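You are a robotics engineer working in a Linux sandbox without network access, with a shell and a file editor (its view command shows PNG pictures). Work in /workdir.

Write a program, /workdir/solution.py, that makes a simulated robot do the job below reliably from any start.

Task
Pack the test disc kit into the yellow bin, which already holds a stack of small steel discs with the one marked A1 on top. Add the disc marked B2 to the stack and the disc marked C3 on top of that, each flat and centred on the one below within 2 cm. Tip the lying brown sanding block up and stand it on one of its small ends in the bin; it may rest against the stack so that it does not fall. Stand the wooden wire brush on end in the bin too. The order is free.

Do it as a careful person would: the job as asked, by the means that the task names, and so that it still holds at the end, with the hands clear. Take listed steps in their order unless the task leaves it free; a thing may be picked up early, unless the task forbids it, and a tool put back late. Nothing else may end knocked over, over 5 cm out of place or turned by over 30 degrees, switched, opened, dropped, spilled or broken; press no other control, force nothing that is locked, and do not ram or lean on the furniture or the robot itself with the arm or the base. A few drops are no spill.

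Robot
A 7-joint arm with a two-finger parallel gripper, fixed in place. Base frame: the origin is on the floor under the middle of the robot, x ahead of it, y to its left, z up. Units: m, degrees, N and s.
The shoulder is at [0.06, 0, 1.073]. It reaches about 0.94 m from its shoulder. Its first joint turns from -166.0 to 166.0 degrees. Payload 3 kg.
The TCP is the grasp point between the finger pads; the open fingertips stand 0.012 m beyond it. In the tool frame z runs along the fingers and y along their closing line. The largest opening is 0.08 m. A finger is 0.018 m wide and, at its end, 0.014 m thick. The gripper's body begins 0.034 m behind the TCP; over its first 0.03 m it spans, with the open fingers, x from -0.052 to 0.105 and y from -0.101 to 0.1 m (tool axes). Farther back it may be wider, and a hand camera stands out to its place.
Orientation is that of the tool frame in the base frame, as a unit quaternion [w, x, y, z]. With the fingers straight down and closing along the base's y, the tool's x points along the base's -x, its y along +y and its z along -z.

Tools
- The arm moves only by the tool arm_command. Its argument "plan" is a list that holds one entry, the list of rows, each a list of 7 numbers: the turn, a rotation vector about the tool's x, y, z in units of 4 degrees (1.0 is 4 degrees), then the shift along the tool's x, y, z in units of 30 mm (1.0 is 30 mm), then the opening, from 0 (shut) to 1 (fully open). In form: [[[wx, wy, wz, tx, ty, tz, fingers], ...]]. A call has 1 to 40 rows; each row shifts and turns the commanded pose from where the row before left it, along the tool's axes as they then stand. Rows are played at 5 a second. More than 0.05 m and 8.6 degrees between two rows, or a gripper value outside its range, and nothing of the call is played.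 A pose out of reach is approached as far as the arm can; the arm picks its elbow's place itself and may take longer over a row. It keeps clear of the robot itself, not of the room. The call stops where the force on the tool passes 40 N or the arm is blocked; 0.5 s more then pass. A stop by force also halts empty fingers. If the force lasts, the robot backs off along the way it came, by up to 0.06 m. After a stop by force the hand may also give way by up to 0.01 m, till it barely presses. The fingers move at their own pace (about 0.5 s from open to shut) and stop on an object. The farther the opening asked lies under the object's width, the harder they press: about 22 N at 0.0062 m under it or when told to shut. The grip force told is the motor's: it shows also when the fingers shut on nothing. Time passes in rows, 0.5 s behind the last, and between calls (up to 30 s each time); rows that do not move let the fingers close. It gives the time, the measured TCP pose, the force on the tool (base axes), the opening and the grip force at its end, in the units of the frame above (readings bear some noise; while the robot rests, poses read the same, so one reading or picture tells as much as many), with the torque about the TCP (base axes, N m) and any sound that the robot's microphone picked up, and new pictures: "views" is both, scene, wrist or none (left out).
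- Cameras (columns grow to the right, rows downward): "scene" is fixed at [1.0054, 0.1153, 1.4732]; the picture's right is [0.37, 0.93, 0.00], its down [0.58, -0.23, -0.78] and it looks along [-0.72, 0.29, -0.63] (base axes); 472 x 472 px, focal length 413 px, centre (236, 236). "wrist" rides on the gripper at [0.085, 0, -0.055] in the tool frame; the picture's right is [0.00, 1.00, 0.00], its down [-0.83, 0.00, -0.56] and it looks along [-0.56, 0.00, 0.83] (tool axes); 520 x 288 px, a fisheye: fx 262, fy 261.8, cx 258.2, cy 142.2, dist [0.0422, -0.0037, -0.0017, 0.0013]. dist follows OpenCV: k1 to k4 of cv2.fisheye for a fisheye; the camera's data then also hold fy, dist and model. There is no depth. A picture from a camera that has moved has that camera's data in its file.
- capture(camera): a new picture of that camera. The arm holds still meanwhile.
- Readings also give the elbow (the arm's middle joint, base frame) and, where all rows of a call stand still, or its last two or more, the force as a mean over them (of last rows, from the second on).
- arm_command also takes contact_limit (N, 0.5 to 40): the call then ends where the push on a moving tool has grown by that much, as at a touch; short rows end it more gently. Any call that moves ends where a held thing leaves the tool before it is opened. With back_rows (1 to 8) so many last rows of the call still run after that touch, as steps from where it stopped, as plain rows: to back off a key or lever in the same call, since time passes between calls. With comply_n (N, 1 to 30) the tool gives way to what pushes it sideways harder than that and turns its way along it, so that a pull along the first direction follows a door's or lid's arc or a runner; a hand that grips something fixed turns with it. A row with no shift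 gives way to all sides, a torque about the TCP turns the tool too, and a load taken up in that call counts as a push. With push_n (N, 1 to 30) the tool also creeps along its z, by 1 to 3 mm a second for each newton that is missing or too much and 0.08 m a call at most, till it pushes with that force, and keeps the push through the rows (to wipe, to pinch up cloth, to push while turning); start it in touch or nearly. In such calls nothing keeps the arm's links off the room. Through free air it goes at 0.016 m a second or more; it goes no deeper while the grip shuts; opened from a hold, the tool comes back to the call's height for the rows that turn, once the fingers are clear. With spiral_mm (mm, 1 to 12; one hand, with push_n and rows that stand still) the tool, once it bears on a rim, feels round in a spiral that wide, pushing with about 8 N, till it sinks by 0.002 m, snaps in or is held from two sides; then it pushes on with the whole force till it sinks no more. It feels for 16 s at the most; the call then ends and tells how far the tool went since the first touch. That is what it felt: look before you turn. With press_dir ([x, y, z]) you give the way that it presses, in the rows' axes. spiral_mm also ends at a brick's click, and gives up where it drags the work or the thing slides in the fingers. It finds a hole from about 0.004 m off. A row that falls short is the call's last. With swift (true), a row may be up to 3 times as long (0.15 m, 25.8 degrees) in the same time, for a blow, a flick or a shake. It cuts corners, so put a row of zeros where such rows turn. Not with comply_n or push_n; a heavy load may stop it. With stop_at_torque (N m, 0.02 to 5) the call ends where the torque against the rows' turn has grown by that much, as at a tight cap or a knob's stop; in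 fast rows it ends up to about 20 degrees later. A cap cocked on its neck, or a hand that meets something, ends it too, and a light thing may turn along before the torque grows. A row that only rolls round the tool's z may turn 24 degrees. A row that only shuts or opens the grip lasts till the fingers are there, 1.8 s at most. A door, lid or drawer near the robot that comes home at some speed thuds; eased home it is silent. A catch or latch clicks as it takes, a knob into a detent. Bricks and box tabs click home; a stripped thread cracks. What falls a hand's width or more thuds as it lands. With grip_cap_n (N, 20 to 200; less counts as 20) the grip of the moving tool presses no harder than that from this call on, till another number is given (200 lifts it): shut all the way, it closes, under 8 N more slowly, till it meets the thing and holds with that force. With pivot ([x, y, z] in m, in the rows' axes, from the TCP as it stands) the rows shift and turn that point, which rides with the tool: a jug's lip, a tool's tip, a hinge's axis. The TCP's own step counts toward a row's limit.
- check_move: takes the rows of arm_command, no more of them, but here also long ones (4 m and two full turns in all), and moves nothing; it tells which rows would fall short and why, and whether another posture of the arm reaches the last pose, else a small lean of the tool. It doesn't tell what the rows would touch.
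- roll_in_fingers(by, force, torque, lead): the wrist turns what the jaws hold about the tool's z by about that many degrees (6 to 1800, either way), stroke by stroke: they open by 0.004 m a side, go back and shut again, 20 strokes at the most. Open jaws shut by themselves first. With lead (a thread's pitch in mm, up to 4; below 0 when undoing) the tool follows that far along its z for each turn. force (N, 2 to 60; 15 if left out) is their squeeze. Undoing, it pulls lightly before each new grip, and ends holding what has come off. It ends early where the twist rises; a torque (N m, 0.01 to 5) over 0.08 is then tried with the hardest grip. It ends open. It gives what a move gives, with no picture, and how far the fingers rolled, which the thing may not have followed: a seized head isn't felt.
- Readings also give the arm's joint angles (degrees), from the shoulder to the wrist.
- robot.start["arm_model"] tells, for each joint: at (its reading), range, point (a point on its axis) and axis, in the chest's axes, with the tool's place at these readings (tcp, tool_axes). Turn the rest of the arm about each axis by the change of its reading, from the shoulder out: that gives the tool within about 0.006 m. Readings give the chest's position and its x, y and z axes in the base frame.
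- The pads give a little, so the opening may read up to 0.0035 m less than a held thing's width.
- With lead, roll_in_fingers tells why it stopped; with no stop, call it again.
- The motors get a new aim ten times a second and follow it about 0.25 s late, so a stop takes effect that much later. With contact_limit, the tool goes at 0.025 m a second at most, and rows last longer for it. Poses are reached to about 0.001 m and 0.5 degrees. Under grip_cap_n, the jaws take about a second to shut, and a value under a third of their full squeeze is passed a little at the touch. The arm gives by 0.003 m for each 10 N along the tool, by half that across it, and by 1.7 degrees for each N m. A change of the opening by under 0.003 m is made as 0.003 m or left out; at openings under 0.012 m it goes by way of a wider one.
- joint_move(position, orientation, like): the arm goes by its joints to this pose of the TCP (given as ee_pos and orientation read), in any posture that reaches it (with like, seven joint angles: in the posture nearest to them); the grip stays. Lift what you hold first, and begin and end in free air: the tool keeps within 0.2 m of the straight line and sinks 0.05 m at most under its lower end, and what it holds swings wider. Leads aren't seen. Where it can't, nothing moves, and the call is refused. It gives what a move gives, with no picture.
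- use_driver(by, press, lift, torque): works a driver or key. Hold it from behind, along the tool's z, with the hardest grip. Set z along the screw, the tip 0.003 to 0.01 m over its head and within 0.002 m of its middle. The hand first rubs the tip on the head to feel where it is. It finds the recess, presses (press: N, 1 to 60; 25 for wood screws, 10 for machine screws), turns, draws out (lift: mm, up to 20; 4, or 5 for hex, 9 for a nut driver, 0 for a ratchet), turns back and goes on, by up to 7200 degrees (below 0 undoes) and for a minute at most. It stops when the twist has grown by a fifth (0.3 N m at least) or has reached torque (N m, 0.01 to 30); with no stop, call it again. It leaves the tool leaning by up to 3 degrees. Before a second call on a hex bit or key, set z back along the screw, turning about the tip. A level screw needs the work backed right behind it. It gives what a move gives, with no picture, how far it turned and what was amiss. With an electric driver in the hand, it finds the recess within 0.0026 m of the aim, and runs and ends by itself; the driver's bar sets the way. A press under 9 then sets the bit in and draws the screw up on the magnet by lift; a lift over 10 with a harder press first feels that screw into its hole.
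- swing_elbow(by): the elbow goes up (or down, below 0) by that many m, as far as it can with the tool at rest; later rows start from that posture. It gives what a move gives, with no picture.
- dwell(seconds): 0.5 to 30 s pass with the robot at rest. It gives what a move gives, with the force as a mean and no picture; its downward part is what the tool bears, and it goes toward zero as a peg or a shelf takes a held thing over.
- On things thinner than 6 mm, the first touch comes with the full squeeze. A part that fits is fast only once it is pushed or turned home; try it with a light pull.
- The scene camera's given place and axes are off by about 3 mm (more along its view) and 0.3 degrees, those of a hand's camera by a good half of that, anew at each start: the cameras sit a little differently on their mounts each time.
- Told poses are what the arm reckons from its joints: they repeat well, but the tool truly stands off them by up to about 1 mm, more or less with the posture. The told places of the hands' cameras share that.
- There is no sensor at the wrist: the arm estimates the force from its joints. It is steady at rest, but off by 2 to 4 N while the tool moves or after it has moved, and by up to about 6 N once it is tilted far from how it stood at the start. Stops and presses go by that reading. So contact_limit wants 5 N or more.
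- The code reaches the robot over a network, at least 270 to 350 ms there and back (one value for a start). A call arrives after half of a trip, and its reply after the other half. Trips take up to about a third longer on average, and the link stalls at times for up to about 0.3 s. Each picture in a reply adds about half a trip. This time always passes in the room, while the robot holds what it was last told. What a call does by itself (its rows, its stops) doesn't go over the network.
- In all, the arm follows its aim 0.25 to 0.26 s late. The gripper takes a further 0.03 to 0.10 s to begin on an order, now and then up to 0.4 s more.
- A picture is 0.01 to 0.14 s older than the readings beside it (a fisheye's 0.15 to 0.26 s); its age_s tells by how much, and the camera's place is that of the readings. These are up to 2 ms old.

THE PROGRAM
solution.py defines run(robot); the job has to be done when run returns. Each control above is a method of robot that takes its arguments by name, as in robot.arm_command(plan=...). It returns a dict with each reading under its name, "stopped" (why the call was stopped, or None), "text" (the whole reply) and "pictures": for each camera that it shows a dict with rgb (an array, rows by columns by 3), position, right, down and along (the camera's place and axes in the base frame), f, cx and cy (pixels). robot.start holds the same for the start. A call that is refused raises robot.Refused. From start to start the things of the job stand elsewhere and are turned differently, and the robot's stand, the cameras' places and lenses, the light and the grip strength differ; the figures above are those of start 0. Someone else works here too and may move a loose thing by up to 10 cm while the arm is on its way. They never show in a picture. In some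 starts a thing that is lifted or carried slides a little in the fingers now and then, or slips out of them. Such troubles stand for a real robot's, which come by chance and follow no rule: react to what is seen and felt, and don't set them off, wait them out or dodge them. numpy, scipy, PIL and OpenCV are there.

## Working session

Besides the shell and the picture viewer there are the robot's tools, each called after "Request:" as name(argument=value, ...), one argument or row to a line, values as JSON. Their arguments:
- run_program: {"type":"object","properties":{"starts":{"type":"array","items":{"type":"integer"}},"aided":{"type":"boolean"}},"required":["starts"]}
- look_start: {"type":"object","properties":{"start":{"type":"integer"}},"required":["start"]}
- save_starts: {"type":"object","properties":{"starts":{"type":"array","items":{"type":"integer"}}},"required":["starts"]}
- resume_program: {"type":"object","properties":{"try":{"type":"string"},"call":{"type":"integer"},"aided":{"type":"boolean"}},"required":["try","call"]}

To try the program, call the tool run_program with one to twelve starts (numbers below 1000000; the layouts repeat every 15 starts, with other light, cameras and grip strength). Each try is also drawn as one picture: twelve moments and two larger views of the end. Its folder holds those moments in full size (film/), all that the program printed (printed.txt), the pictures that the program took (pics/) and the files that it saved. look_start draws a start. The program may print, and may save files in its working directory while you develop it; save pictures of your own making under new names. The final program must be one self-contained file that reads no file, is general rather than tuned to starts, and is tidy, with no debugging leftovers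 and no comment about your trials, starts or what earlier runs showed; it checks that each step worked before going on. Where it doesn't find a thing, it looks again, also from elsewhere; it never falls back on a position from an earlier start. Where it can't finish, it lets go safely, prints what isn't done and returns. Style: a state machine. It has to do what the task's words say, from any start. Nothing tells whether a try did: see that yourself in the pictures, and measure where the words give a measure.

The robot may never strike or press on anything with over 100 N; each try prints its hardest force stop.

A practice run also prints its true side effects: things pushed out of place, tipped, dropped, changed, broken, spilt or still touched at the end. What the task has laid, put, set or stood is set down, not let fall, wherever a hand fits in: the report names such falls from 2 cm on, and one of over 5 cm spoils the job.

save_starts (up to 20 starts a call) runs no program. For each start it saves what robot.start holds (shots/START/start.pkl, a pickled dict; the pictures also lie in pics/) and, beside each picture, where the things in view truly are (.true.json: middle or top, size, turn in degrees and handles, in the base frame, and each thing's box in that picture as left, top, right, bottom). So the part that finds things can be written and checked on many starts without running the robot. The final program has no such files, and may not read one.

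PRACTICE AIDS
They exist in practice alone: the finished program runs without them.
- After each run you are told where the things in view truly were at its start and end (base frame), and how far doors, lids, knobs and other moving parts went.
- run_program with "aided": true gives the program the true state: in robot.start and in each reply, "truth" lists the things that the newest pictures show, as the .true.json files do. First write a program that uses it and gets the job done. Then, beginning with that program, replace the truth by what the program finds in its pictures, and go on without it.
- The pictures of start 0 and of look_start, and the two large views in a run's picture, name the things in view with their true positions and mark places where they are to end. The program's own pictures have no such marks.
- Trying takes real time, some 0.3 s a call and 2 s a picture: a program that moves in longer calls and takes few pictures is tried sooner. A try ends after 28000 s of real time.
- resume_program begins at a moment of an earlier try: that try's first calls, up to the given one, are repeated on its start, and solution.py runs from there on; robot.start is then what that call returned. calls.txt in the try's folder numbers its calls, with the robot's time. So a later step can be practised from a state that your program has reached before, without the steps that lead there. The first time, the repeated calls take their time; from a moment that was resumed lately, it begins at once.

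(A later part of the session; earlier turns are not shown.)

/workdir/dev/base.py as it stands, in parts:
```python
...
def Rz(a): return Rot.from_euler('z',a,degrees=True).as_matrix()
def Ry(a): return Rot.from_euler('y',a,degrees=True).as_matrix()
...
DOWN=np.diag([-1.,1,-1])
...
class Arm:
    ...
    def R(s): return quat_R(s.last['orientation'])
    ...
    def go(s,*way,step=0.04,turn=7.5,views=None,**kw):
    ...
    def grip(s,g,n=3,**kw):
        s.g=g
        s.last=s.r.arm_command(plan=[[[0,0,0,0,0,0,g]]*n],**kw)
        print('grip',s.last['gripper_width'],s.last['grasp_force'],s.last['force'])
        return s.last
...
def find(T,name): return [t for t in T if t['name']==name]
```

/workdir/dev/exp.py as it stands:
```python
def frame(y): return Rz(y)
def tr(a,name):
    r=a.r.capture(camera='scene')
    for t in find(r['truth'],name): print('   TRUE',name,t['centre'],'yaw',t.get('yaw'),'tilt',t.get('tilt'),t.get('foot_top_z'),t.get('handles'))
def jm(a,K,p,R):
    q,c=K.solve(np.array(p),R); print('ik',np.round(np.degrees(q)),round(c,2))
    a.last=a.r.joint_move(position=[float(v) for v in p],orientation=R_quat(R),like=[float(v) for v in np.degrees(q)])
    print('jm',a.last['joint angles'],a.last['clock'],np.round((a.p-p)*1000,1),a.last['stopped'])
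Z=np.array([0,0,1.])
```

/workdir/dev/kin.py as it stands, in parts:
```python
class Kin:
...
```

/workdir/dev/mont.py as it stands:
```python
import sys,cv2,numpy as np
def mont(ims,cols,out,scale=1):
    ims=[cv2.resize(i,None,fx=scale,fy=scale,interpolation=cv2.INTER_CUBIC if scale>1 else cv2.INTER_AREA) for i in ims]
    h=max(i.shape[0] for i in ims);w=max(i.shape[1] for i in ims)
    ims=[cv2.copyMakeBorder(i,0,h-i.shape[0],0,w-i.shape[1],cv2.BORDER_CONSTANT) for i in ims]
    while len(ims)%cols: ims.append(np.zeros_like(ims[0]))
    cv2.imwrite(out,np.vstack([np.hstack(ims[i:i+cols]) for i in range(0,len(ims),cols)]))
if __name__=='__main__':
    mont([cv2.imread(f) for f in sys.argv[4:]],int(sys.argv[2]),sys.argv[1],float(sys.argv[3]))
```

Request:
resume_program(
  try="005_start0",
  call=23,
  aided=true,
)

```text
start 0: the program ran to its end; ended at 127 s after 27 calls; force stops 0; side effects: wire brush on the floor; wire brush was dropped, not set down; picture: runs/006_start0/film.png
truly, at the start (base frame, m): steel test disc middle [0.44, 0.745, 0.81], turned 133.0 degrees; steel test disc middle [0.109, 0.595, 0.874], turned 89.0 degrees; steel test disc middle [0.327, 0.554, 0.81], turned -151.0 degrees; sanding block middle [0.578, 0.247, 0.815], turned -180.0 degrees; parts bin middle [0.11, 0.665, 0.862], turned 179.0 degrees; wire brush middle [0.528, 0.513, 0.82], turned -157.0 degrees; steel test disc middle [0.109, 0.595, 0.854], turned 89.0 degrees; steel test disc middle [0.109, 0.595, 0.834], turned 89.0 degrees
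truly, at the end (base frame, m): steel test disc middle [0.109, 0.596, 0.894], turned 159.0 degrees; steel test disc middle [0.11, 0.595, 0.914], turned -127.0 degrees; sanding block middle [0.578, 0.247, 0.815], turned -180.0 degrees; parts bin middle [0.11, 0.665, 0.862], turned 179.0 degrees; wire brush middle [-0.174, 1.208, 0.018], turned -82.0 degrees
truly, parts that move: kitchen scale tare button slides from 0 (shut) to 2 (open) mm: -0 at the start, -0 to -0 on the way, -0 at the end
6.   67.   -5.   70. -155.] 0.68
jm [39.6, 44.0, 9.2, 66.4, -6.9, 70.1, -154.4] 47.3 [ 0.8 -0.2  0.3] None
go err mm [-0.4  0.2  0. ] deg 0.12 J [40.4, 50.5, 7.5, 71.5, -6.6, 58.2, -154.3] F [-0.6, 0.3, 0.5] t 48.9
go err mm [0.3 0.3 0.4] deg 0.17 J [40.4, 54.3, 7.5, 71.0, -7.3, 55.0, -154.0] F [0.0, -1.5, 1.0] t 50.9
grip 0.0205 22.2 [0.3, -1.5, 0.9]
go err mm [ 0.  -0.1 -1.1] deg 0.11 J [37.9, 25.9, 9.3, 88.8, -4.4, 65.5, -154.8] F [1.4, -0.5, -3.6] t 55.4
   TRUE wire brush [0.508, 0.476, 0.97] yaw -157.0 tilt 46 [0.86, 1.08] [[0.548, 0.492, 1.034]]
clock: 57.5
ee_pos: [0.5381, 0.4889, 1.0324]
orientation: [-0.001, 0.98, 0.199, 0.002]
force: [1.1, -0.5, -3.1]
mean force: [1.14, -0.54, -3.07]
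moment: [0.08, 0.03, 0.0]
gripper_width: 0.0208
grasp_force: 21.7
joint angles: [37.9, 25.9, 9.4, 88.7, -4.5, 65.5, -154.8]
elbow: [0.2179, 0.1412, 1.322]
chest position: [-0.0, -0.0, 1.0729]
chest axes: [[1.0, 0.0, 0.0], [0.0, 1.0, 0.0], [0.0, 0.0, 1.0]]
back normal [-0.02476593 -0.99227432  0.12156609] head [ 0.11942596 -0.1236692  -0.98511084]
ik [  65.   22.   28.   93. -164.   17.  -31.] 2.03
jm [57.0, 24.5, 37.6, 93.5, -163.5, 17.9, -36.8] 62.4 [ 0.5  0.2 -0.2] None
   TRUE wire brush [0.056, 0.824, 1.117] yaw 81.0 tilt 128 [0.999, 1.234] [[0.049, 0.767, 1.168]]
go err mm [-0.2 -0.2  1. ] deg 0.12 J [59.8, 29.1, 36.8, 92.3, -163.0, 21.7, -39.3] F [2.8, 0.6, 0.2] t 64.3
go err mm [-10.   10.5  77.5] deg 0.34 J [33.0, 55.9, 72.8, 99.1, -163.6, 34.1, -72.7] F [2.4, 1.2, -1.4] t 67.3
go err mm [-9.7 10.3 92.3] deg 0.28 J [32.5, 57.3, 73.6, 99.3, -164.0, 34.6, -73.9] F [3.4, -0.4, -1.9] t 68.9
   TRUE wire brush [0.046, 0.834, 1.04] yaw 80.0 tilt 127 [0.921, 1.158] [[0.038, 0.777, 1.092]]
grip 0.0357 0.1 [3.2, -0.7, -0.7]
   TRUE wire brush [-0.174, 1.208, 0.018] yaw -82.0 tilt 178 [-0.005, 0.041] [[-0.185, 1.283, 0.006]]
grip 0.08 0.0 [3.2, -0.7, -0.8]
go err mm [-0.1 -0.7  0.6] deg 0.0 J [18.0, 51.0, 82.5, 118.1, -163.7, 40.1, -69.8] F [3.4, 2.4, 2.8] t 75.6
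   TRUE wire brush [-0.174, 1.208, 0.018] yaw -82.0 tilt 178 [-0.005, 0.041] [[-0.185, 1.283, 0.006]]
go err mm [0.5 0.7 0.1] deg 0.1 J [13.6, 43.1, 89.6, 112.9, -149.4, 31.9, -76.6] F [3.5, 1.4, 0.6] t 78.0
   TRUE wire brush [-0.174, 1.208, 0.018] yaw -82.0 tilt 178 [-0.005, 0.041] [[-0.185, 1.283, 0.006]]
   TRUE wire brush [-0.174, 1.208, 0.018] yaw -82.0 tilt 178 [-0.005, 0.041] [[-0.185, 1.283, 0.006]]
   TRUE wire brush [-0.174, 1.208, 0.018] yaw -82.0 tilt 178 [-0.005, 0.041] [[-0.185, 1.283, 0.006]]
```

```bash
cd /workdir; cat > dev/exp2.py <<'E'
def brush_axis(a):
    t=find(a.r.capture(camera='scene')['truth'],'wire brush')[0]
    c=np.array(t['centre']); h=np.array(t['handles'][0])
    print('   TRUE',t['centre'],t['yaw'],t['tilt'],t['foot_top_z'],'in tool: centre',np.round(a.R.T@(c-a.p),4),'handle',np.round(a.R.T@(h-a.p),4))
    d=a.R.T@(c-h); gam=np.degrees(np.arctan2(-d[0],d[2]))+np.degrees(np.arctan2(0.013,0.076))*0-9.7
    print('   gamma',gam); return gam,a.R.T@(c-a.p)
def run(robot):
    a=Arm(robot); K=Kin(robot.start)
    T=robot.capture(camera='scene')['truth']
    b=find(T,'parts bin')[0]; B=Rz(b['yaw']); bo=np.array([*b['centre'][:2],0.8])
    t=find(T,'wire brush')[0]
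    O=Rz(t['yaw']); o=np.array(t['centre'])
    G=DOWN@Ry(10); g=np.array([-0.110,0,0.012]); print((O@G)[:,2])
    jm(a,K,o+O@g+0.12*Z+0.04*O[:,0],O@G)
    a.go((o+O@g+0.04*Z,O@G),views='wrist'); a.go((o+O@g,O@G),step=0.01); a.grip(0,8,views='wrist',grip_cap_n=200)
    way=[(o+O@(np.array([0.125,0,0.012])+0.235*np.array([-np.cos(t),0,np.sin(t)])),O@DOWN@Ry(10-35*t/1.3)) for t in np.linspace(0.1,1.3,8)]
    a.go(*way,step=0.02,views='both'); brush_axis(a)
    a.go((a.p+0.06*Z,a.R),views='both',step=0.02); brush_axis(a)
    a.go((np.array([0.42,0.45,1.15]),O@DOWN),views='both',step=0.02); brush_axis(a)
    print(robot.dwell(seconds=5)['force']); gam,c=brush_axis(a)
E
cat dev/base.py dev/kin.py dev/exp.py dev/exp2.py > solution.py
```

```text
(no output)
```

Request:
resume_program(
  try="005_start0",
  call=23,
  aided=true,
)

```text
start 0: the program ran to its end; ended at 72 s after 13 calls; force stops 0; side effects: wire brush is still touched; picture: runs/007_start0/film.png
truly, at the start (base frame, m): steel test disc middle [0.44, 0.745, 0.81], turned 133.0 degrees; steel test disc middle [0.109, 0.595, 0.874], turned 89.0 degrees; steel test disc middle [0.327, 0.554, 0.81], turned -151.0 degrees; sanding block middle [0.578, 0.247, 0.815], turned -180.0 degrees; parts bin middle [0.11, 0.665, 0.862], turned 179.0 degrees; wire brush middle [0.528, 0.513, 0.82], turned -157.0 degrees; steel test disc middle [0.109, 0.595, 0.854], turned 89.0 degrees; steel test disc middle [0.109, 0.595, 0.834], turned 89.0 degrees
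truly, at the end (base frame, m): steel test disc middle [0.109, 0.596, 0.894], turned 159.0 degrees; steel test disc middle [0.11, 0.595, 0.914], turned -127.0 degrees; sanding block middle [0.578, 0.247, 0.815], turned -180.0 degrees; parts bin middle [0.11, 0.665, 0.862], turned 179.0 degrees; wire brush middle [0.416, 0.447, 1.034], turned -157.0 degrees
truly, parts that move: kitchen scale tare button slides from 0 (shut) to 2 (open) mm: -0 at the start, -0 to -0 on the way, -0 at the end
[ 0.15984399  0.06784975 -0.98480775]
ik [  41.   40.    7.   80.  -11.   51. -151.] 0.66
jm [38.9, 40.1, 9.4, 80.2, -12.3, 51.6, -150.4] 47.2 [ 0.2 -0.7  0.5] None
go err mm [0.  0.7 0. ] deg 0.34 J [39.4, 54.6, 8.6, 67.0, -14.1, 50.0, -151.0] F [0.4, 1.0, 0.8] t 48.8
go err mm [ 0.3 -0.3 -0.2] deg 0.25 J [39.2, 58.5, 8.7, 66.0, -14.5, 47.2, -150.8] F [-1.1, -1.4, 1.0] t 50.8
grip 0.0226 22.0 [-1.0, -1.5, 1.2]
go err mm [-0.6  0.6  0.2] deg 0.13 J [35.0, 34.7, 17.2, 70.0, 1.8, 98.8, -151.9] F [1.4, -2.0, -3.5] t 59.4
   TRUE [0.415, 0.464, 0.961] -156.0 49 [0.847, 1.074] in tool: centre [-0.0138  0.0016  0.1141] handle [-0.0048  0.0005  0.0371]
   gamma -3.044499443377733
go err mm [-0.3  0.8 -0.9] deg 0.0 J [35.5, 35.7, 17.9, 59.8, 1.6, 108.0, -150.4] F [0.7, -1.9, -3.7] t 61.9
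   TRUE [0.416, 0.465, 1.019] -156.0 50 [0.905, 1.134] in tool: centre [-0.0121  0.0019  0.1146] handle [-0.0044  0.0004  0.037 ]
   gamma -4.007136707244408
go err mm [ 0.1 -1.1  0.2] deg 0.39 J [32.9, 2.8, 18.8, 103.5, -1.1, 74.2, -150.8] F [-0.8, -0.1, -2.1] t 64.3
   TRUE [0.416, 0.446, 1.035] -155.0 78 [0.901, 1.169] in tool: centre [-0.0045  0.0004  0.1152] handle [-0.0022 -0.0002  0.0382]
   gamma -7.932063934781398
[-1.1, 0.1, -1.4]
   TRUE [0.416, 0.447, 1.034] -157.0 78 [0.9, 1.169] in tool: centre [-0.0042 -0.0005  0.1162] handle [-0.0022 -0.0002  0.0392]
   gamma -8.220541540944932
```

```bash
cd /workdir; d=$(ls -d runs/* | tail -1); echo $d; cut -c1-220 $d/printed.txt; tail -3 $d/calls.txt; cd $d/pics;  python3 /workdir/dev/mont.py /tmp/a.png 4 0.8 $(ls *wrist.png | tail -n 5) $(ls *scene.png | tail -n 7 | sed -n '1p;3p;5p')
```

```text
runs/007_start0
[ 0.15984399  0.06784975 -0.98480775]
ik [  41.   40.    7.   80.  -11.   51. -151.] 0.66
jm [38.9, 40.1, 9.4, 80.2, -12.3, 51.6, -150.4] 47.2 [ 0.2 -0.7  0.5] None
go err mm [0.  0.7 0. ] deg 0.34 J [39.4, 54.6, 8.6, 67.0, -14.1, 50.0, -151.0] F [0.4, 1.0, 0.8] t 48.8
go err mm [ 0.3 -0.3 -0.2] deg 0.25 J [39.2, 58.5, 8.7, 66.0, -14.5, 47.2, -150.8] F [-1.1, -1.4, 1.0] t 50.8
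grip 0.0226 22.0 [-1.0, -1.5, 1.2]
go err mm [-0.6  0.6  0.2] deg 0.13 J [35.0, 34.7, 17.2, 70.0, 1.8, 98.8, -151.9] F [1.4, -2.0, -3.5] t 59.4
   TRUE [0.415, 0.464, 0.961] -156.0 49 [0.847, 1.074] in tool: centre [-0.0138  0.0016  0.1141] handle [-0.0048  0.0005  0.0371]
   gamma -3.044499443377733
go err mm [-0.3  0.8 -0.9] deg 0.0 J [35.5, 35.7, 17.9, 59.8, 1.6, 108.0, -150.4] F [0.7, -1.9, -3.7] t 61.9
   TRUE [0.416, 0.465, 1.019] -156.0 50 [0.905, 1.134] in tool: centre [-0.0121  0.0019  0.1146] handle [-0.0044  0.0004  0.037 ]
   gamma -4.007136707244408
go err mm [ 0.1 -1.1  0.2] deg 0.39 J [32.9, 2.8, 18.8, 103.5, -1.1, 74.2, -150.8] F [-0.8, -0.1, -2.1] t 64.3
   TRUE [0.416, 0.446, 1.035] -155.0 78 [0.901, 1.169] in tool: centre [-0.0045  0.0004  0.1152] handle [-0.0022 -0.0002  0.0382]
   gamma -7.932063934781398
[-1.1, 0.1, -1.4]
   TRUE [0.416, 0.447, 1.034] -157.0 78 [0.9, 1.169] in tool: centre [-0.0042 -0.0005  0.1162] handle [-0.0022 -0.0002  0.0392]
   gamma -8.220541540944932
34 65.0 s capture
35 71.0 s dwell
36 71.3 s capture
```

View /tmp/a.png

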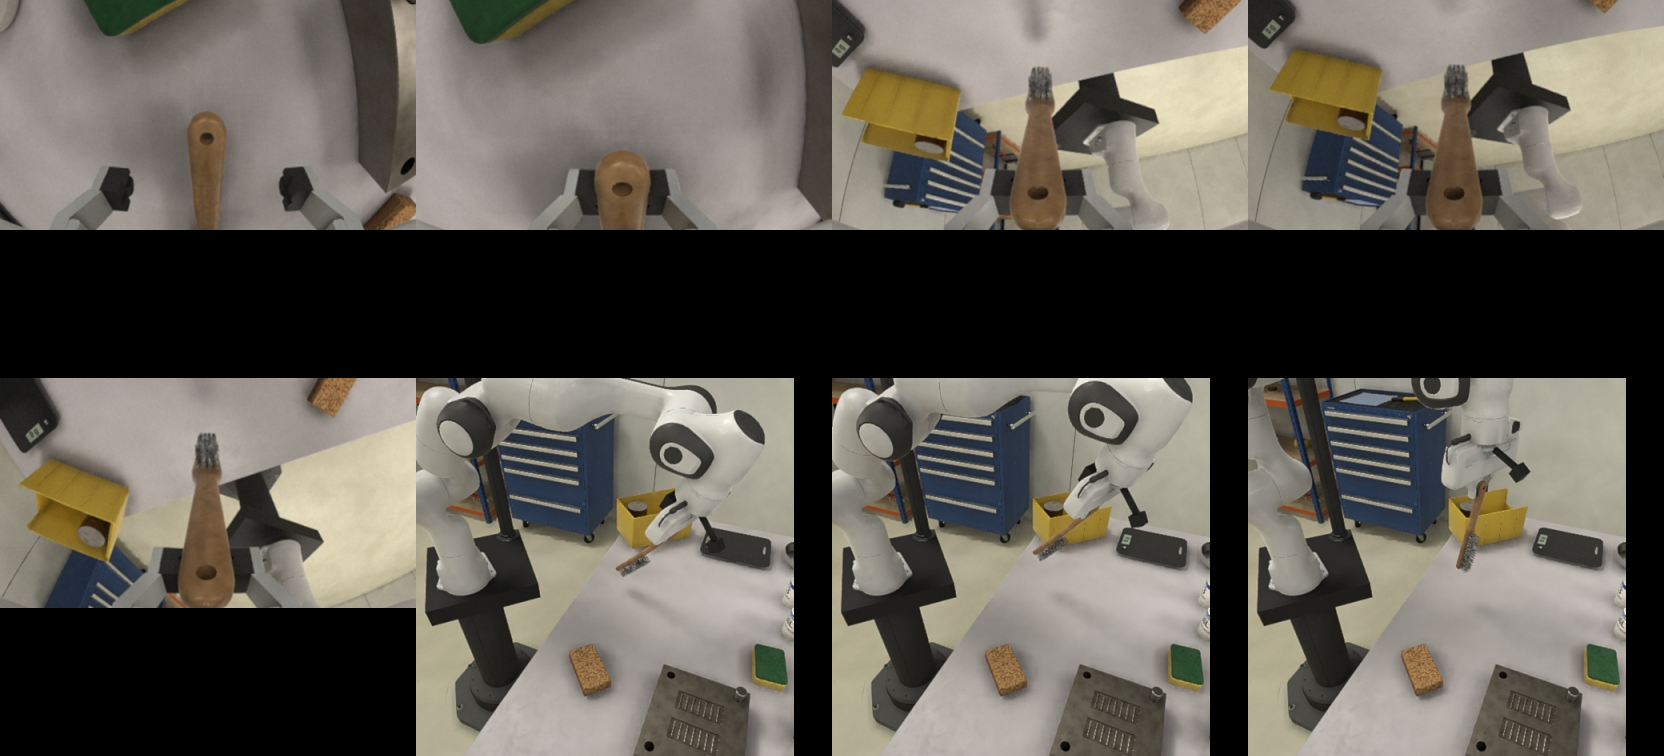

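```bash
cd /workdir; cat > dev/exp2.py <<'E'
def brush_in_tool(a):
    t=find(a.r.capture(camera='scene')['truth'],'wire brush')[0]
    c=a.R.T@(np.array(t['centre'])-a.p); h=a.R.T@(np.array(t['handles'][0])-a.p)
    d=c-h; gam=np.degrees(np.arctan2(-d[0],d[2]))+9.7
    print('   gamma',gam,c,t['tilt'])
    g=np.radians(gam); X=np.array([-np.sin(g),0,np.cos(g)]); N=np.array([-np.cos(g),0,-np.sin(g)])
    return np.column_stack([X,np.cross(N,X),N]),c
def run(robot):
    a=Arm(robot); a.g=0; a.last=robot.dwell(seconds=0.5)
    K=Kin(robot.start)
    T=robot.capture(camera='scene')['truth']
    b=find(T,'parts bin')[0]; B=Rz(b['yaw']); bo=np.array([*b['centre'][:2],0.8])
    H,c=brush_in_tool(a)
    lean=Rot.from_rotvec(np.cross(Z,B@np.array([*LEAN,0]))*np.pi/180).as_matrix()
    P=lean@B@Rz(ROLL)@Ry(90)
    print('back normal in bin',B.T@P[:,2],'head',B.T@P[:,0])
    f=bo+B@np.array([*FOOT,0.004])
    def pose(f):
        R=P@H.T; return f-R@(c+H@[0.131,0,0.008]),R
    jm(a,K,*pose(f+0.15*Z)); H,c=brush_in_tool(a); robot.capture(camera='wrist')
    a.go(pose(f-0.14*P[:,0]),views='both'); a.go(pose(f+0.01*Z),step=0.015,contact_limit=8,views='both'); 
    a.go(pose(f-0.008*Z),step=0.003,contact_limit=5,views='both'); H,c=brush_in_tool(a)
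    def show():
        t=find(robot.capture(camera='scene')['truth'],'wire brush')[0]
        print('   BRUSH centre in bin',np.round(B.T@(t['centre']-bo),4),'handle',np.round(B.T@(t['handles'][0]-bo),4),t['tilt'],t['yaw'],t['foot_top_z'])
    show()
    a.grip(0.45,4); show(); a.grip(1,3); a.go((a.p+0.08*Z,a.R),step=0.02,views='both'); show()
    for k in range(2):
        robot.dwell(seconds=20); show()
E
cat dev/base.py dev/kin.py dev/exp.py dev/exp2.py > solution.py; cat >> solution.py <<'E'
LEAN=(7,-7); ROLL=-90; FOOT=(0.039,-0.086)
E
```

```text
(no output)
```

Request:
resume_program(
  try="007_start0",
  call=36,
  aided=true,
)

```text
start 0: the program crashed; ended at 74 s after 4 calls; force stops 0; side effects: wire brush is still touched; picture: runs/008_start0/film.png
truly, at the start (base frame, m): steel test disc middle [0.44, 0.745, 0.81], turned 133.0 degrees; steel test disc middle [0.109, 0.595, 0.874], turned 89.0 degrees; steel test disc middle [0.327, 0.554, 0.81], turned -151.0 degrees; sanding block middle [0.578, 0.247, 0.815], turned -180.0 degrees; parts bin middle [0.11, 0.665, 0.862], turned 179.0 degrees; wire brush middle [0.528, 0.513, 0.82], turned -157.0 degrees; steel test disc middle [0.109, 0.595, 0.854], turned 89.0 degrees; steel test disc middle [0.109, 0.595, 0.834], turned 89.0 degrees
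truly, at the end (base frame, m): steel test disc middle [0.109, 0.596, 0.894], turned 159.0 degrees; steel test disc middle [0.11, 0.595, 0.914], turned -127.0 degrees; sanding block middle [0.578, 0.247, 0.815], turned -180.0 degrees; parts bin middle [0.11, 0.665, 0.862], turned 179.0 degrees; wire brush middle [0.416, 0.447, 1.034], turned -157.0 degrees
truly, parts that move: kitchen scale tare button slides from 0 (shut) to 2 (open) mm: -0 at the start, -0 to -0 on the way, -0 at the end
   gamma 11.36132782993899 [-0.00495486  0.00054626  0.1157972 ] 78
back normal in bin [-0.00744458 -0.99255542 -0.12156609] head [-0.12156609  0.12156609 -0.98511084]
ik [101.  60. 164.  30. 164. 120.  19.] 31.73
Traceback (most recent call last):
  File "solution.py", line 119, in run
    jm(a,K,*pose(f+0.15*Z)); H,c=brush_in_tool(a); robot.capture(camera='wrist')
    ~~^^^^^^^^^^^^^^^^^^^^^
  File "solution.py", line 97, in jm
    a.last=a.r.joint_move(position=[float(v) for v in p],orientation=R_quat(R),like=[float(v) for v in np.degrees(q)])
           ~~~~~~~~~~~~~~^^^^^^^^^^^^^^^^^^^^^^^^^^^^^^^^^^^^^^^^^^^^^^^^^^^^^^^^^^^^^^^^^^^^^^^^^^^^^^^^^^^^^^^^^^^^^
Refused: it found no way there; nothing moved
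```

```bash
cd /workdir; d=$(ls -d runs/* | tail -1); echo $d; cut -c1-220 $d/printed.txt | head -12; cd $d/pics;  python3 /workdir/dev/mont.py /tmp/a.png 3 1 $(ls *wrist.png | tail -n 5) $(ls *scene.png | tail -n 1)
```

```text
runs/008_start0
   gamma 11.36132782993899 [-0.00495486  0.00054626  0.1157972 ] 78
back normal in bin [-0.00744458 -0.99255542 -0.12156609] head [-0.12156609  0.12156609 -0.98511084]
ik [101.  60. 164.  30. 164. 120.  19.] 31.73
Traceback (most recent call last):
  File "solution.py", line 119, in run
    jm(a,K,*pose(f+0.15*Z)); H,c=brush_in_tool(a); robot.capture(camera='wrist')
    ~~^^^^^^^^^^^^^^^^^^^^^
  File "solution.py", line 97, in jmls: cannot access '*wrist.png': No such file or directory
```

View /tmp/a.png

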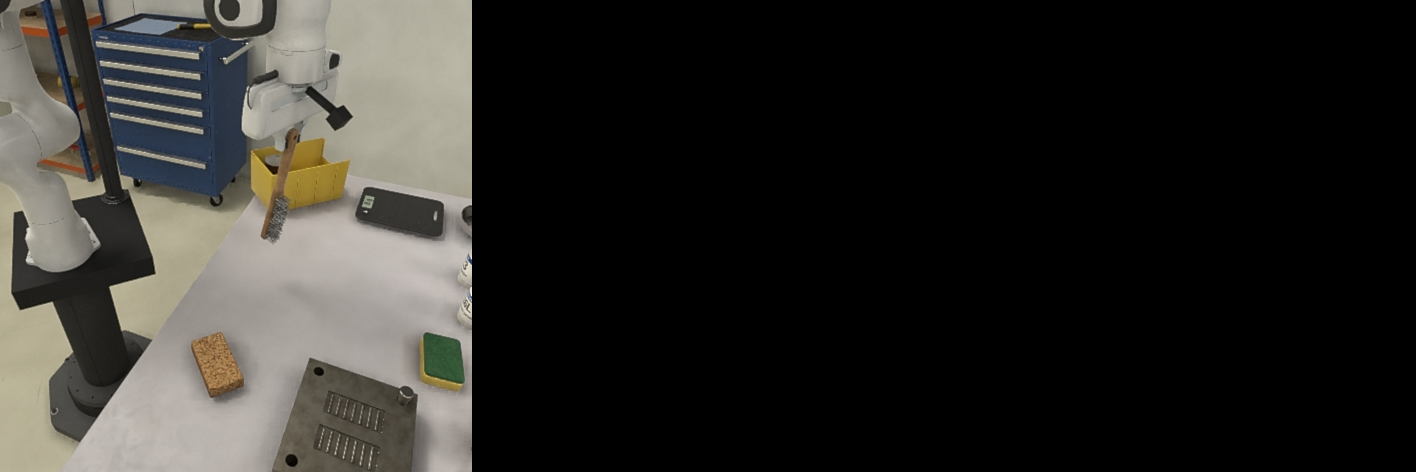

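```bash
cd /workdir; cat dev/base.py dev/kin.py dev/exp.py dev/exp2.py > solution.py; cat >> solution.py <<'E'
LEAN=(0,7); ROLL=90; FOOT=(0.052,0.077)
E
```

```text
(no output)
```

Request:
resume_program(
  try="007_start0",
  call=36,
  aided=true,
)

```text
start 0: the program ran to its end; ended at 138 s after 20 calls; force stops 0; side effects: none; picture: runs/009_start0/film.png
truly, at the start (base frame, m): steel test disc middle [0.44, 0.745, 0.81], turned 133.0 degrees; steel test disc middle [0.109, 0.595, 0.874], turned 89.0 degrees; steel test disc middle [0.327, 0.554, 0.81], turned -151.0 degrees; sanding block middle [0.578, 0.247, 0.815], turned -180.0 degrees; parts bin middle [0.11, 0.665, 0.862], turned 179.0 degrees; wire brush middle [0.528, 0.513, 0.82], turned -157.0 degrees; steel test disc middle [0.109, 0.595, 0.854], turned 89.0 degrees; steel test disc middle [0.109, 0.595, 0.834], turned 89.0 degrees
truly, at the end (base frame, m): steel test disc middle [0.109, 0.596, 0.894], turned 159.0 degrees; steel test disc middle [0.109, 0.595, 0.874], turned 89.0 degrees; steel test disc middle [0.11, 0.595, 0.914], turned -127.0 degrees; sanding block middle [0.578, 0.247, 0.815], turned -180.0 degrees; parts bin middle [0.11, 0.665, 0.862], turned 179.0 degrees; wire brush middle [0.053, 0.566, 0.935], turned 84.0 degrees; kitchen scale tare button middle [0.289, 0.777, 0.819], slid to -0.0 (shut 0.0, open 0.002)
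truly, parts that move: kitchen scale tare button slides from 0 (shut) to 2 (open) mm: -0 at the start, -0 to -0 on the way, -0 at the end
   gamma 11.382596984455938 [-0.00495486  0.00054626  0.1157972 ] 78
back normal in bin [ 2.24532360e-16  9.92546152e-01 -1.21869343e-01] head [ 7.45604018e-20 -1.21869343e-01 -9.92546152e-01]
ik [  92.  -13.   -1.  120.   -1.   55. -178.] 0.81
jm [89.7, -13.0, 0.8, 120.0, -0.4, 54.8, -178.3] 76.4 [-0.1  0.2  0.4] None
   gamma 12.078654587813324 [-0.00548293  0.00115995  0.11485039] 96
go err mm [ 0.4 -0.3 -0.7] deg 0.12 J [89.6, -16.3, 1.0, 125.7, -0.2, 51.5, -178.2] F [-1.3, 1.5, -0.3] t 78.4
go err mm [0.6 0.2 0.7] deg 0.12 J [88.5, -6.6, 2.0, 135.0, -0.4, 32.3, -178.0] F [0.5, -1.0, -1.4] t 84.8
STOPPED stopped in row 5: the force on the tool changed by as much as was asked; the commanded pose now lies on the row's line, as far along as the tool got
go err mm [ 0.2  0.7 10.6] deg 0.28 J [88.4, -5.9, 2.2, 135.6, -0.4, 31.0, -178.0] F [-1.2, -0.5, 1.1] t 87.0
   gamma 12.442730595888147 [-0.00671561  0.00058692  0.11514884] 97
   BRUSH centre in bin [0.0525 0.0849 0.137 ] handle [0.0521 0.1069 0.211 ] 97 88.0 [0.803, 1.071]
grip 0.0357 0.0 [-1.2, -0.3, 0.6]
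   BRUSH centre in bin [0.0553 0.1    0.135 ] handle [0.0567 0.132  0.206 ] 105 84.0 [0.802, 1.069]
grip 0.08 0.0 [-0.8, -1.3, 1.1]
go err mm [ 0.2 -0.7 -0.4] deg 0.0 J [87.8, -11.2, 2.8, 128.8, -0.6, 43.3, -178.0] F [0.7, -1.3, -0.9] t 94.2
   BRUSH centre in bin [0.0553 0.1    0.135 ] handle [0.0567 0.132  0.206 ] 105 84.0 [0.802, 1.069]
   BRUSH centre in bin [0.0553 0.1    0.135 ] handle [0.0567 0.132  0.206 ] 105 84.0 [0.802, 1.069]
   BRUSH centre in bin [0.0553 0.1    0.135 ] handle [0.0567 0.132  0.206 ] 105 84.0 [0.802, 1.069]
```

```bash
cd /workdir; d=$(ls -d runs/* | tail -1); echo $d; cut -c1-220 $d/printed.txt | head -8; cd $d/pics;  python3 /workdir/dev/mont.py /tmp/a.png 3 1 $(ls *wrist.png | tail -n 5) $(ls *scene.png | tail -n 1)
```

```text
runs/009_start0
   gamma 11.382596984455938 [-0.00495486  0.00054626  0.1157972 ] 78
back normal in bin [ 2.24532360e-16  9.92546152e-01 -1.21869343e-01] head [ 7.45604018e-20 -1.21869343e-01 -9.92546152e-01]
ik [  92.  -13.   -1.  120.   -1.   55. -178.] 0.81
jm [89.7, -13.0, 0.8, 120.0, -0.4, 54.8, -178.3] 76.4 [-0.1  0.2  0.4] None
   gamma 12.078654587813324 [-0.00548293  0.00115995  0.11485039] 96
go err mm [ 0.4 -0.3 -0.7] deg 0.12 J [89.6, -16.3, 1.0, 125.7, -0.2, 51.5, -178.2] F [-1.3, 1.5, -0.3] t 78.4
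go err mm [0.6 0.2 0.7] deg 0.12 J [88.5, -6.6, 2.0, 135.0, -0.4, 32.3, -178.0] F [0.5, -1.0, -1.4] t 84.8
STOPPED stopped in row 5: the force on the tool changed by as much as was asked; the commanded pose now lies on the row's line, as far along as the tool got
```

View /tmp/a.png

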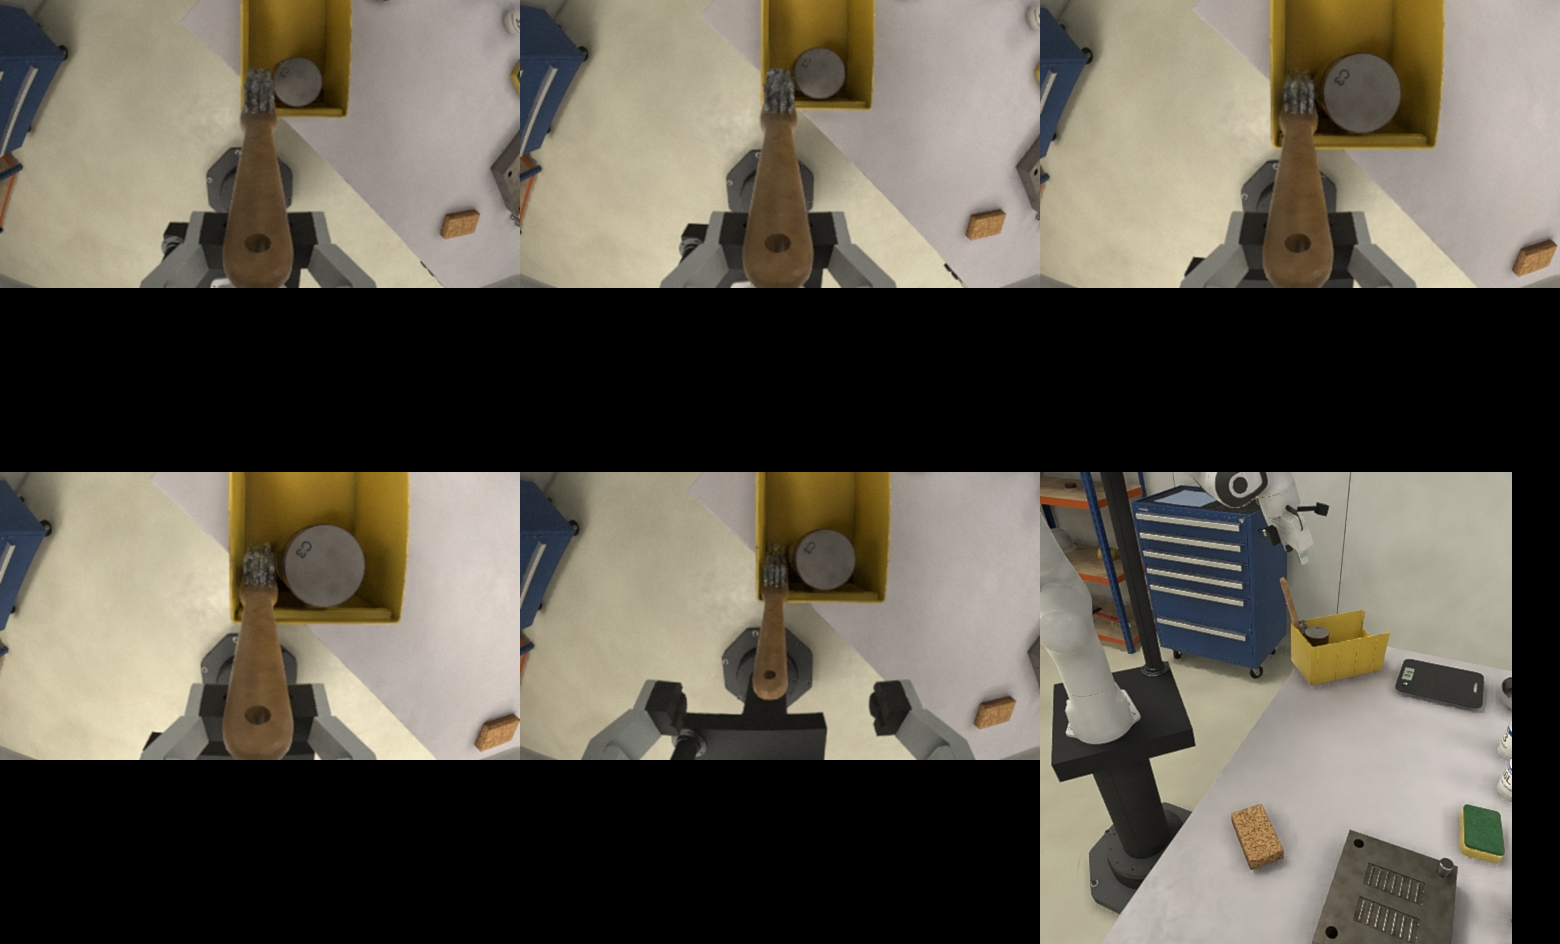

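```bash
cd /workdir; cat > dev/exp3.py <<'E'
def run(robot):
    a=Arm(robot); K=Kin(robot.start)
    T=robot.capture(camera='scene')['truth']
    t=find(T,'wire brush')[0]
    O=Rz(t['yaw']); o=np.array(t['centre'])
    G=DOWN; g=np.array([-0.110,0,0.012])
    jm(a,K,o+O@g+0.12*Z,O@G)
    a.go((o+O@g+0.04*Z,O@G),views='wrist');
    t=find(robot.capture(camera='scene')['truth'],'wire brush')[0]; O=Rz(t['yaw']); o=np.array(t['centre'])
    a.go((o+O@g+0.03*Z,O@G),(o+O@g,O@G),step=0.01); a.grip(0,5,views='wrist')
    way=[(o+O@(np.array([0.125,0,0.012])+0.235*np.array([-np.cos(t),0,np.sin(t)])),O@DOWN@Ry(-20*t/1.0)) for t in np.linspace(0.1,1.0,6)]
    a.go(*way,step=0.02,views='both')
    a.go((a.p+0.06*Z+[-0.03,-0.03,0],a.R),views='both',step=0.02)
    a.go((np.array([0.42,0.35,1.15]),O@DOWN@Ry(15)),views='both',step=0.02)
    robot.capture(camera='wrist')
E
cat dev/base.py dev/kin.py dev/exp.py dev/exp3.py > solution.py
```

```text
(no output)
```

Request:
run_program(
  starts=[4],
  aided=true,
)

```text
start 4: the program ran to its end; ended at 20 s after 10 calls; force stops 0; side effects: wire brush is still touched; wire brush does not stay where it was left; picture: runs/010_start4/film.png
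truly, at the start (base frame, m): steel test disc middle [0.424, 0.241, 0.81], turned 3.0 degrees; steel test disc middle [0.184, 0.495, 0.874], turned -45.0 degrees; steel test disc middle [0.323, 0.549, 0.81], turned 83.0 degrees; sanding block middle [0.604, 0.157, 0.815], turned 5.0 degrees; parts bin middle [0.233, 0.445, 0.862], turned 45.0 degrees; wire brush middle [0.555, 0.527, 0.82], turned -42.0 degrees
truly, at the end (base frame, m): steel test disc middle [0.424, 0.241, 0.81], turned 3.0 degrees; steel test disc middle [0.184, 0.495, 0.874], turned -45.0 degrees; steel test disc middle [0.323, 0.549, 0.81], turned 83.0 degrees; sanding block middle [0.604, 0.157, 0.815], turned 5.0 degrees; parts bin middle [0.233, 0.445, 0.862], turned 45.0 degrees; wire brush middle [0.497, 0.281, 1.108], turned -42.0 degrees; steel test disc middle [0.184, 0.495, 0.854], turned -45.0 degrees; steel test disc middle [0.184, 0.495, 0.834], turned -45.0 degrees; steel test disc middle [0.184, 0.495, 0.814], turned -45.0 degrees; guide pin middle [0.742, 0.386, 0.849], turned -45.0 degrees
truly, parts that move: kitchen scale tare button slides from 0 (shut) to 2 (open) mm: -0 at the start, -0 to -0 on the way, -0 at the end
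ik [ 66.  40. -15.  79.  11.  63.  92.] 0.86
jm [66.4, 40.0, -14.7, 78.8, 10.6, 62.6, 92.2] 3.4 [-1.2  0.6 -0.2] None
go err mm [ 1.  -0.7  0.8] deg 0.15 J [65.4, 45.9, -13.3, 80.7, 11.6, 54.9, 91.4] F [1.0, -1.2, 0.5] t 4.7
go err mm [ 0.2  0.4 -0.7] deg 0.35 J [64.9, 49.7, -12.3, 80.5, 12.2, 51.0, 90.8] F [0.9, -0.6, 2.3] t 7.3
grip 0.0227 30.9 [1.0, -0.6, 2.4]
go err mm [-0.1 -0.  -0.1] deg 0.09 J [70.3, 37.4, -26.1, 75.7, -4.8, 70.3, 92.6] F [0.1, -0.5, 0.0] t 13.8
go err mm [-0.9 -0.5  0.4] deg 0.0 J [74.0, 26.1, -27.4, 84.2, -8.7, 72.9, 93.6] F [0.9, 0.6, 0.8] t 15.6
go err mm [ 1.   0.8 -0.6] deg 0.28 J [68.5, -10.6, -27.5, 118.0, 10.5, 73.1, 80.3] F [0.1, -1.1, -2.0] t 18.7
```

```bash
cd /workdir; d=$(ls -d runs/* | tail -1); tail -1 $d/calls.txt; 
python3 - <<'E'
s=open('dev/exp2.py').read()
s=s.replace("""    f=bo+B@np.array([*FOOT,0.004])
""","""    pts=np.array([[x,y,z] for x in (0.012,0.125) for y in (-0.0145,0.0145) for z in (0.005,0.02)]+[[x,y,-0.02] for x in (0.012,0.125) for y in (-0.011,0.011)])
    w=(pts-[0.131,0,0.008])@(B.T@P).T
    lowwall=w.copy(); top=w[:,2]>0.06
    FOOT=(0.0705-GAP-w[:,0].max(),-0.1135+GAP-((w[top,1].min()+w[~top,1].min())/2 if LOW else w[:,1].min())); print('foot',FOOT)
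    f=bo+B@np.array([*FOOT,0.004])
""").replace("a.go(pose(f-0.14*P[:,0]),views='both'); a.go(pose(f+0.01*Z),step=0.015,contact_limit=8,views='both'); ","a.go(pose(f+0.15*Z+B@[-0.01,0.01,0]),pose(f+0.015*Z+B@[-0.01,0.01,0]),pose(f+0.01*Z),step=0.015,views='both')").replace("range(2)","range(1)")
open('dev/exp4.py','w').write(s)
E
cat dev/base.py dev/kin.py dev/exp.py dev/exp4.py > solution.py; echo "LEAN=(6,-6); ROLL=-90; GAP=0.003; LOW=False" >> solution.py
```

```text
10 19.3 s capture
```

```bash
cd /workdir; python3 - <<'E'
s=open('dev/exp3.py').read()
s=s.replace("a.grip(0,5,views='wrist')","a.grip(0,8,views='wrist',grip_cap_n=20)")
s=s.replace("    a.go((a.p+0.06*Z+[-0.03,-0.03,0],a.R),views='both',step=0.02)\n","    a.go((a.p+0.06*Z+[-0.03,-0.03,0],a.R),views='both',step=0.02); brush_in_tool(a)\n")
s+="    brush_in_tool(a)\n"
e=open('dev/exp2.py').read(); e=e[:e.index('def run')]
s=s.replace("def run(robot):\n","def run(robot):\n    global print\n    _p=print\n    print=lambda *a:(None if a[0] in('go err mm','ik','jm') else _p(*a))\n")
s=s.replace("    T=robot.capture(camera='scene')['truth']\n","    T=robot.capture(camera='scene')['truth']\n    a.grip(0,5); a.grip(1,4)\n")
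open('dev/exp3.py','w').write(e+s)
E
cat dev/base.py dev/kin.py dev/exp.py dev/exp3.py > solution.py
```

```text
(no output)
```

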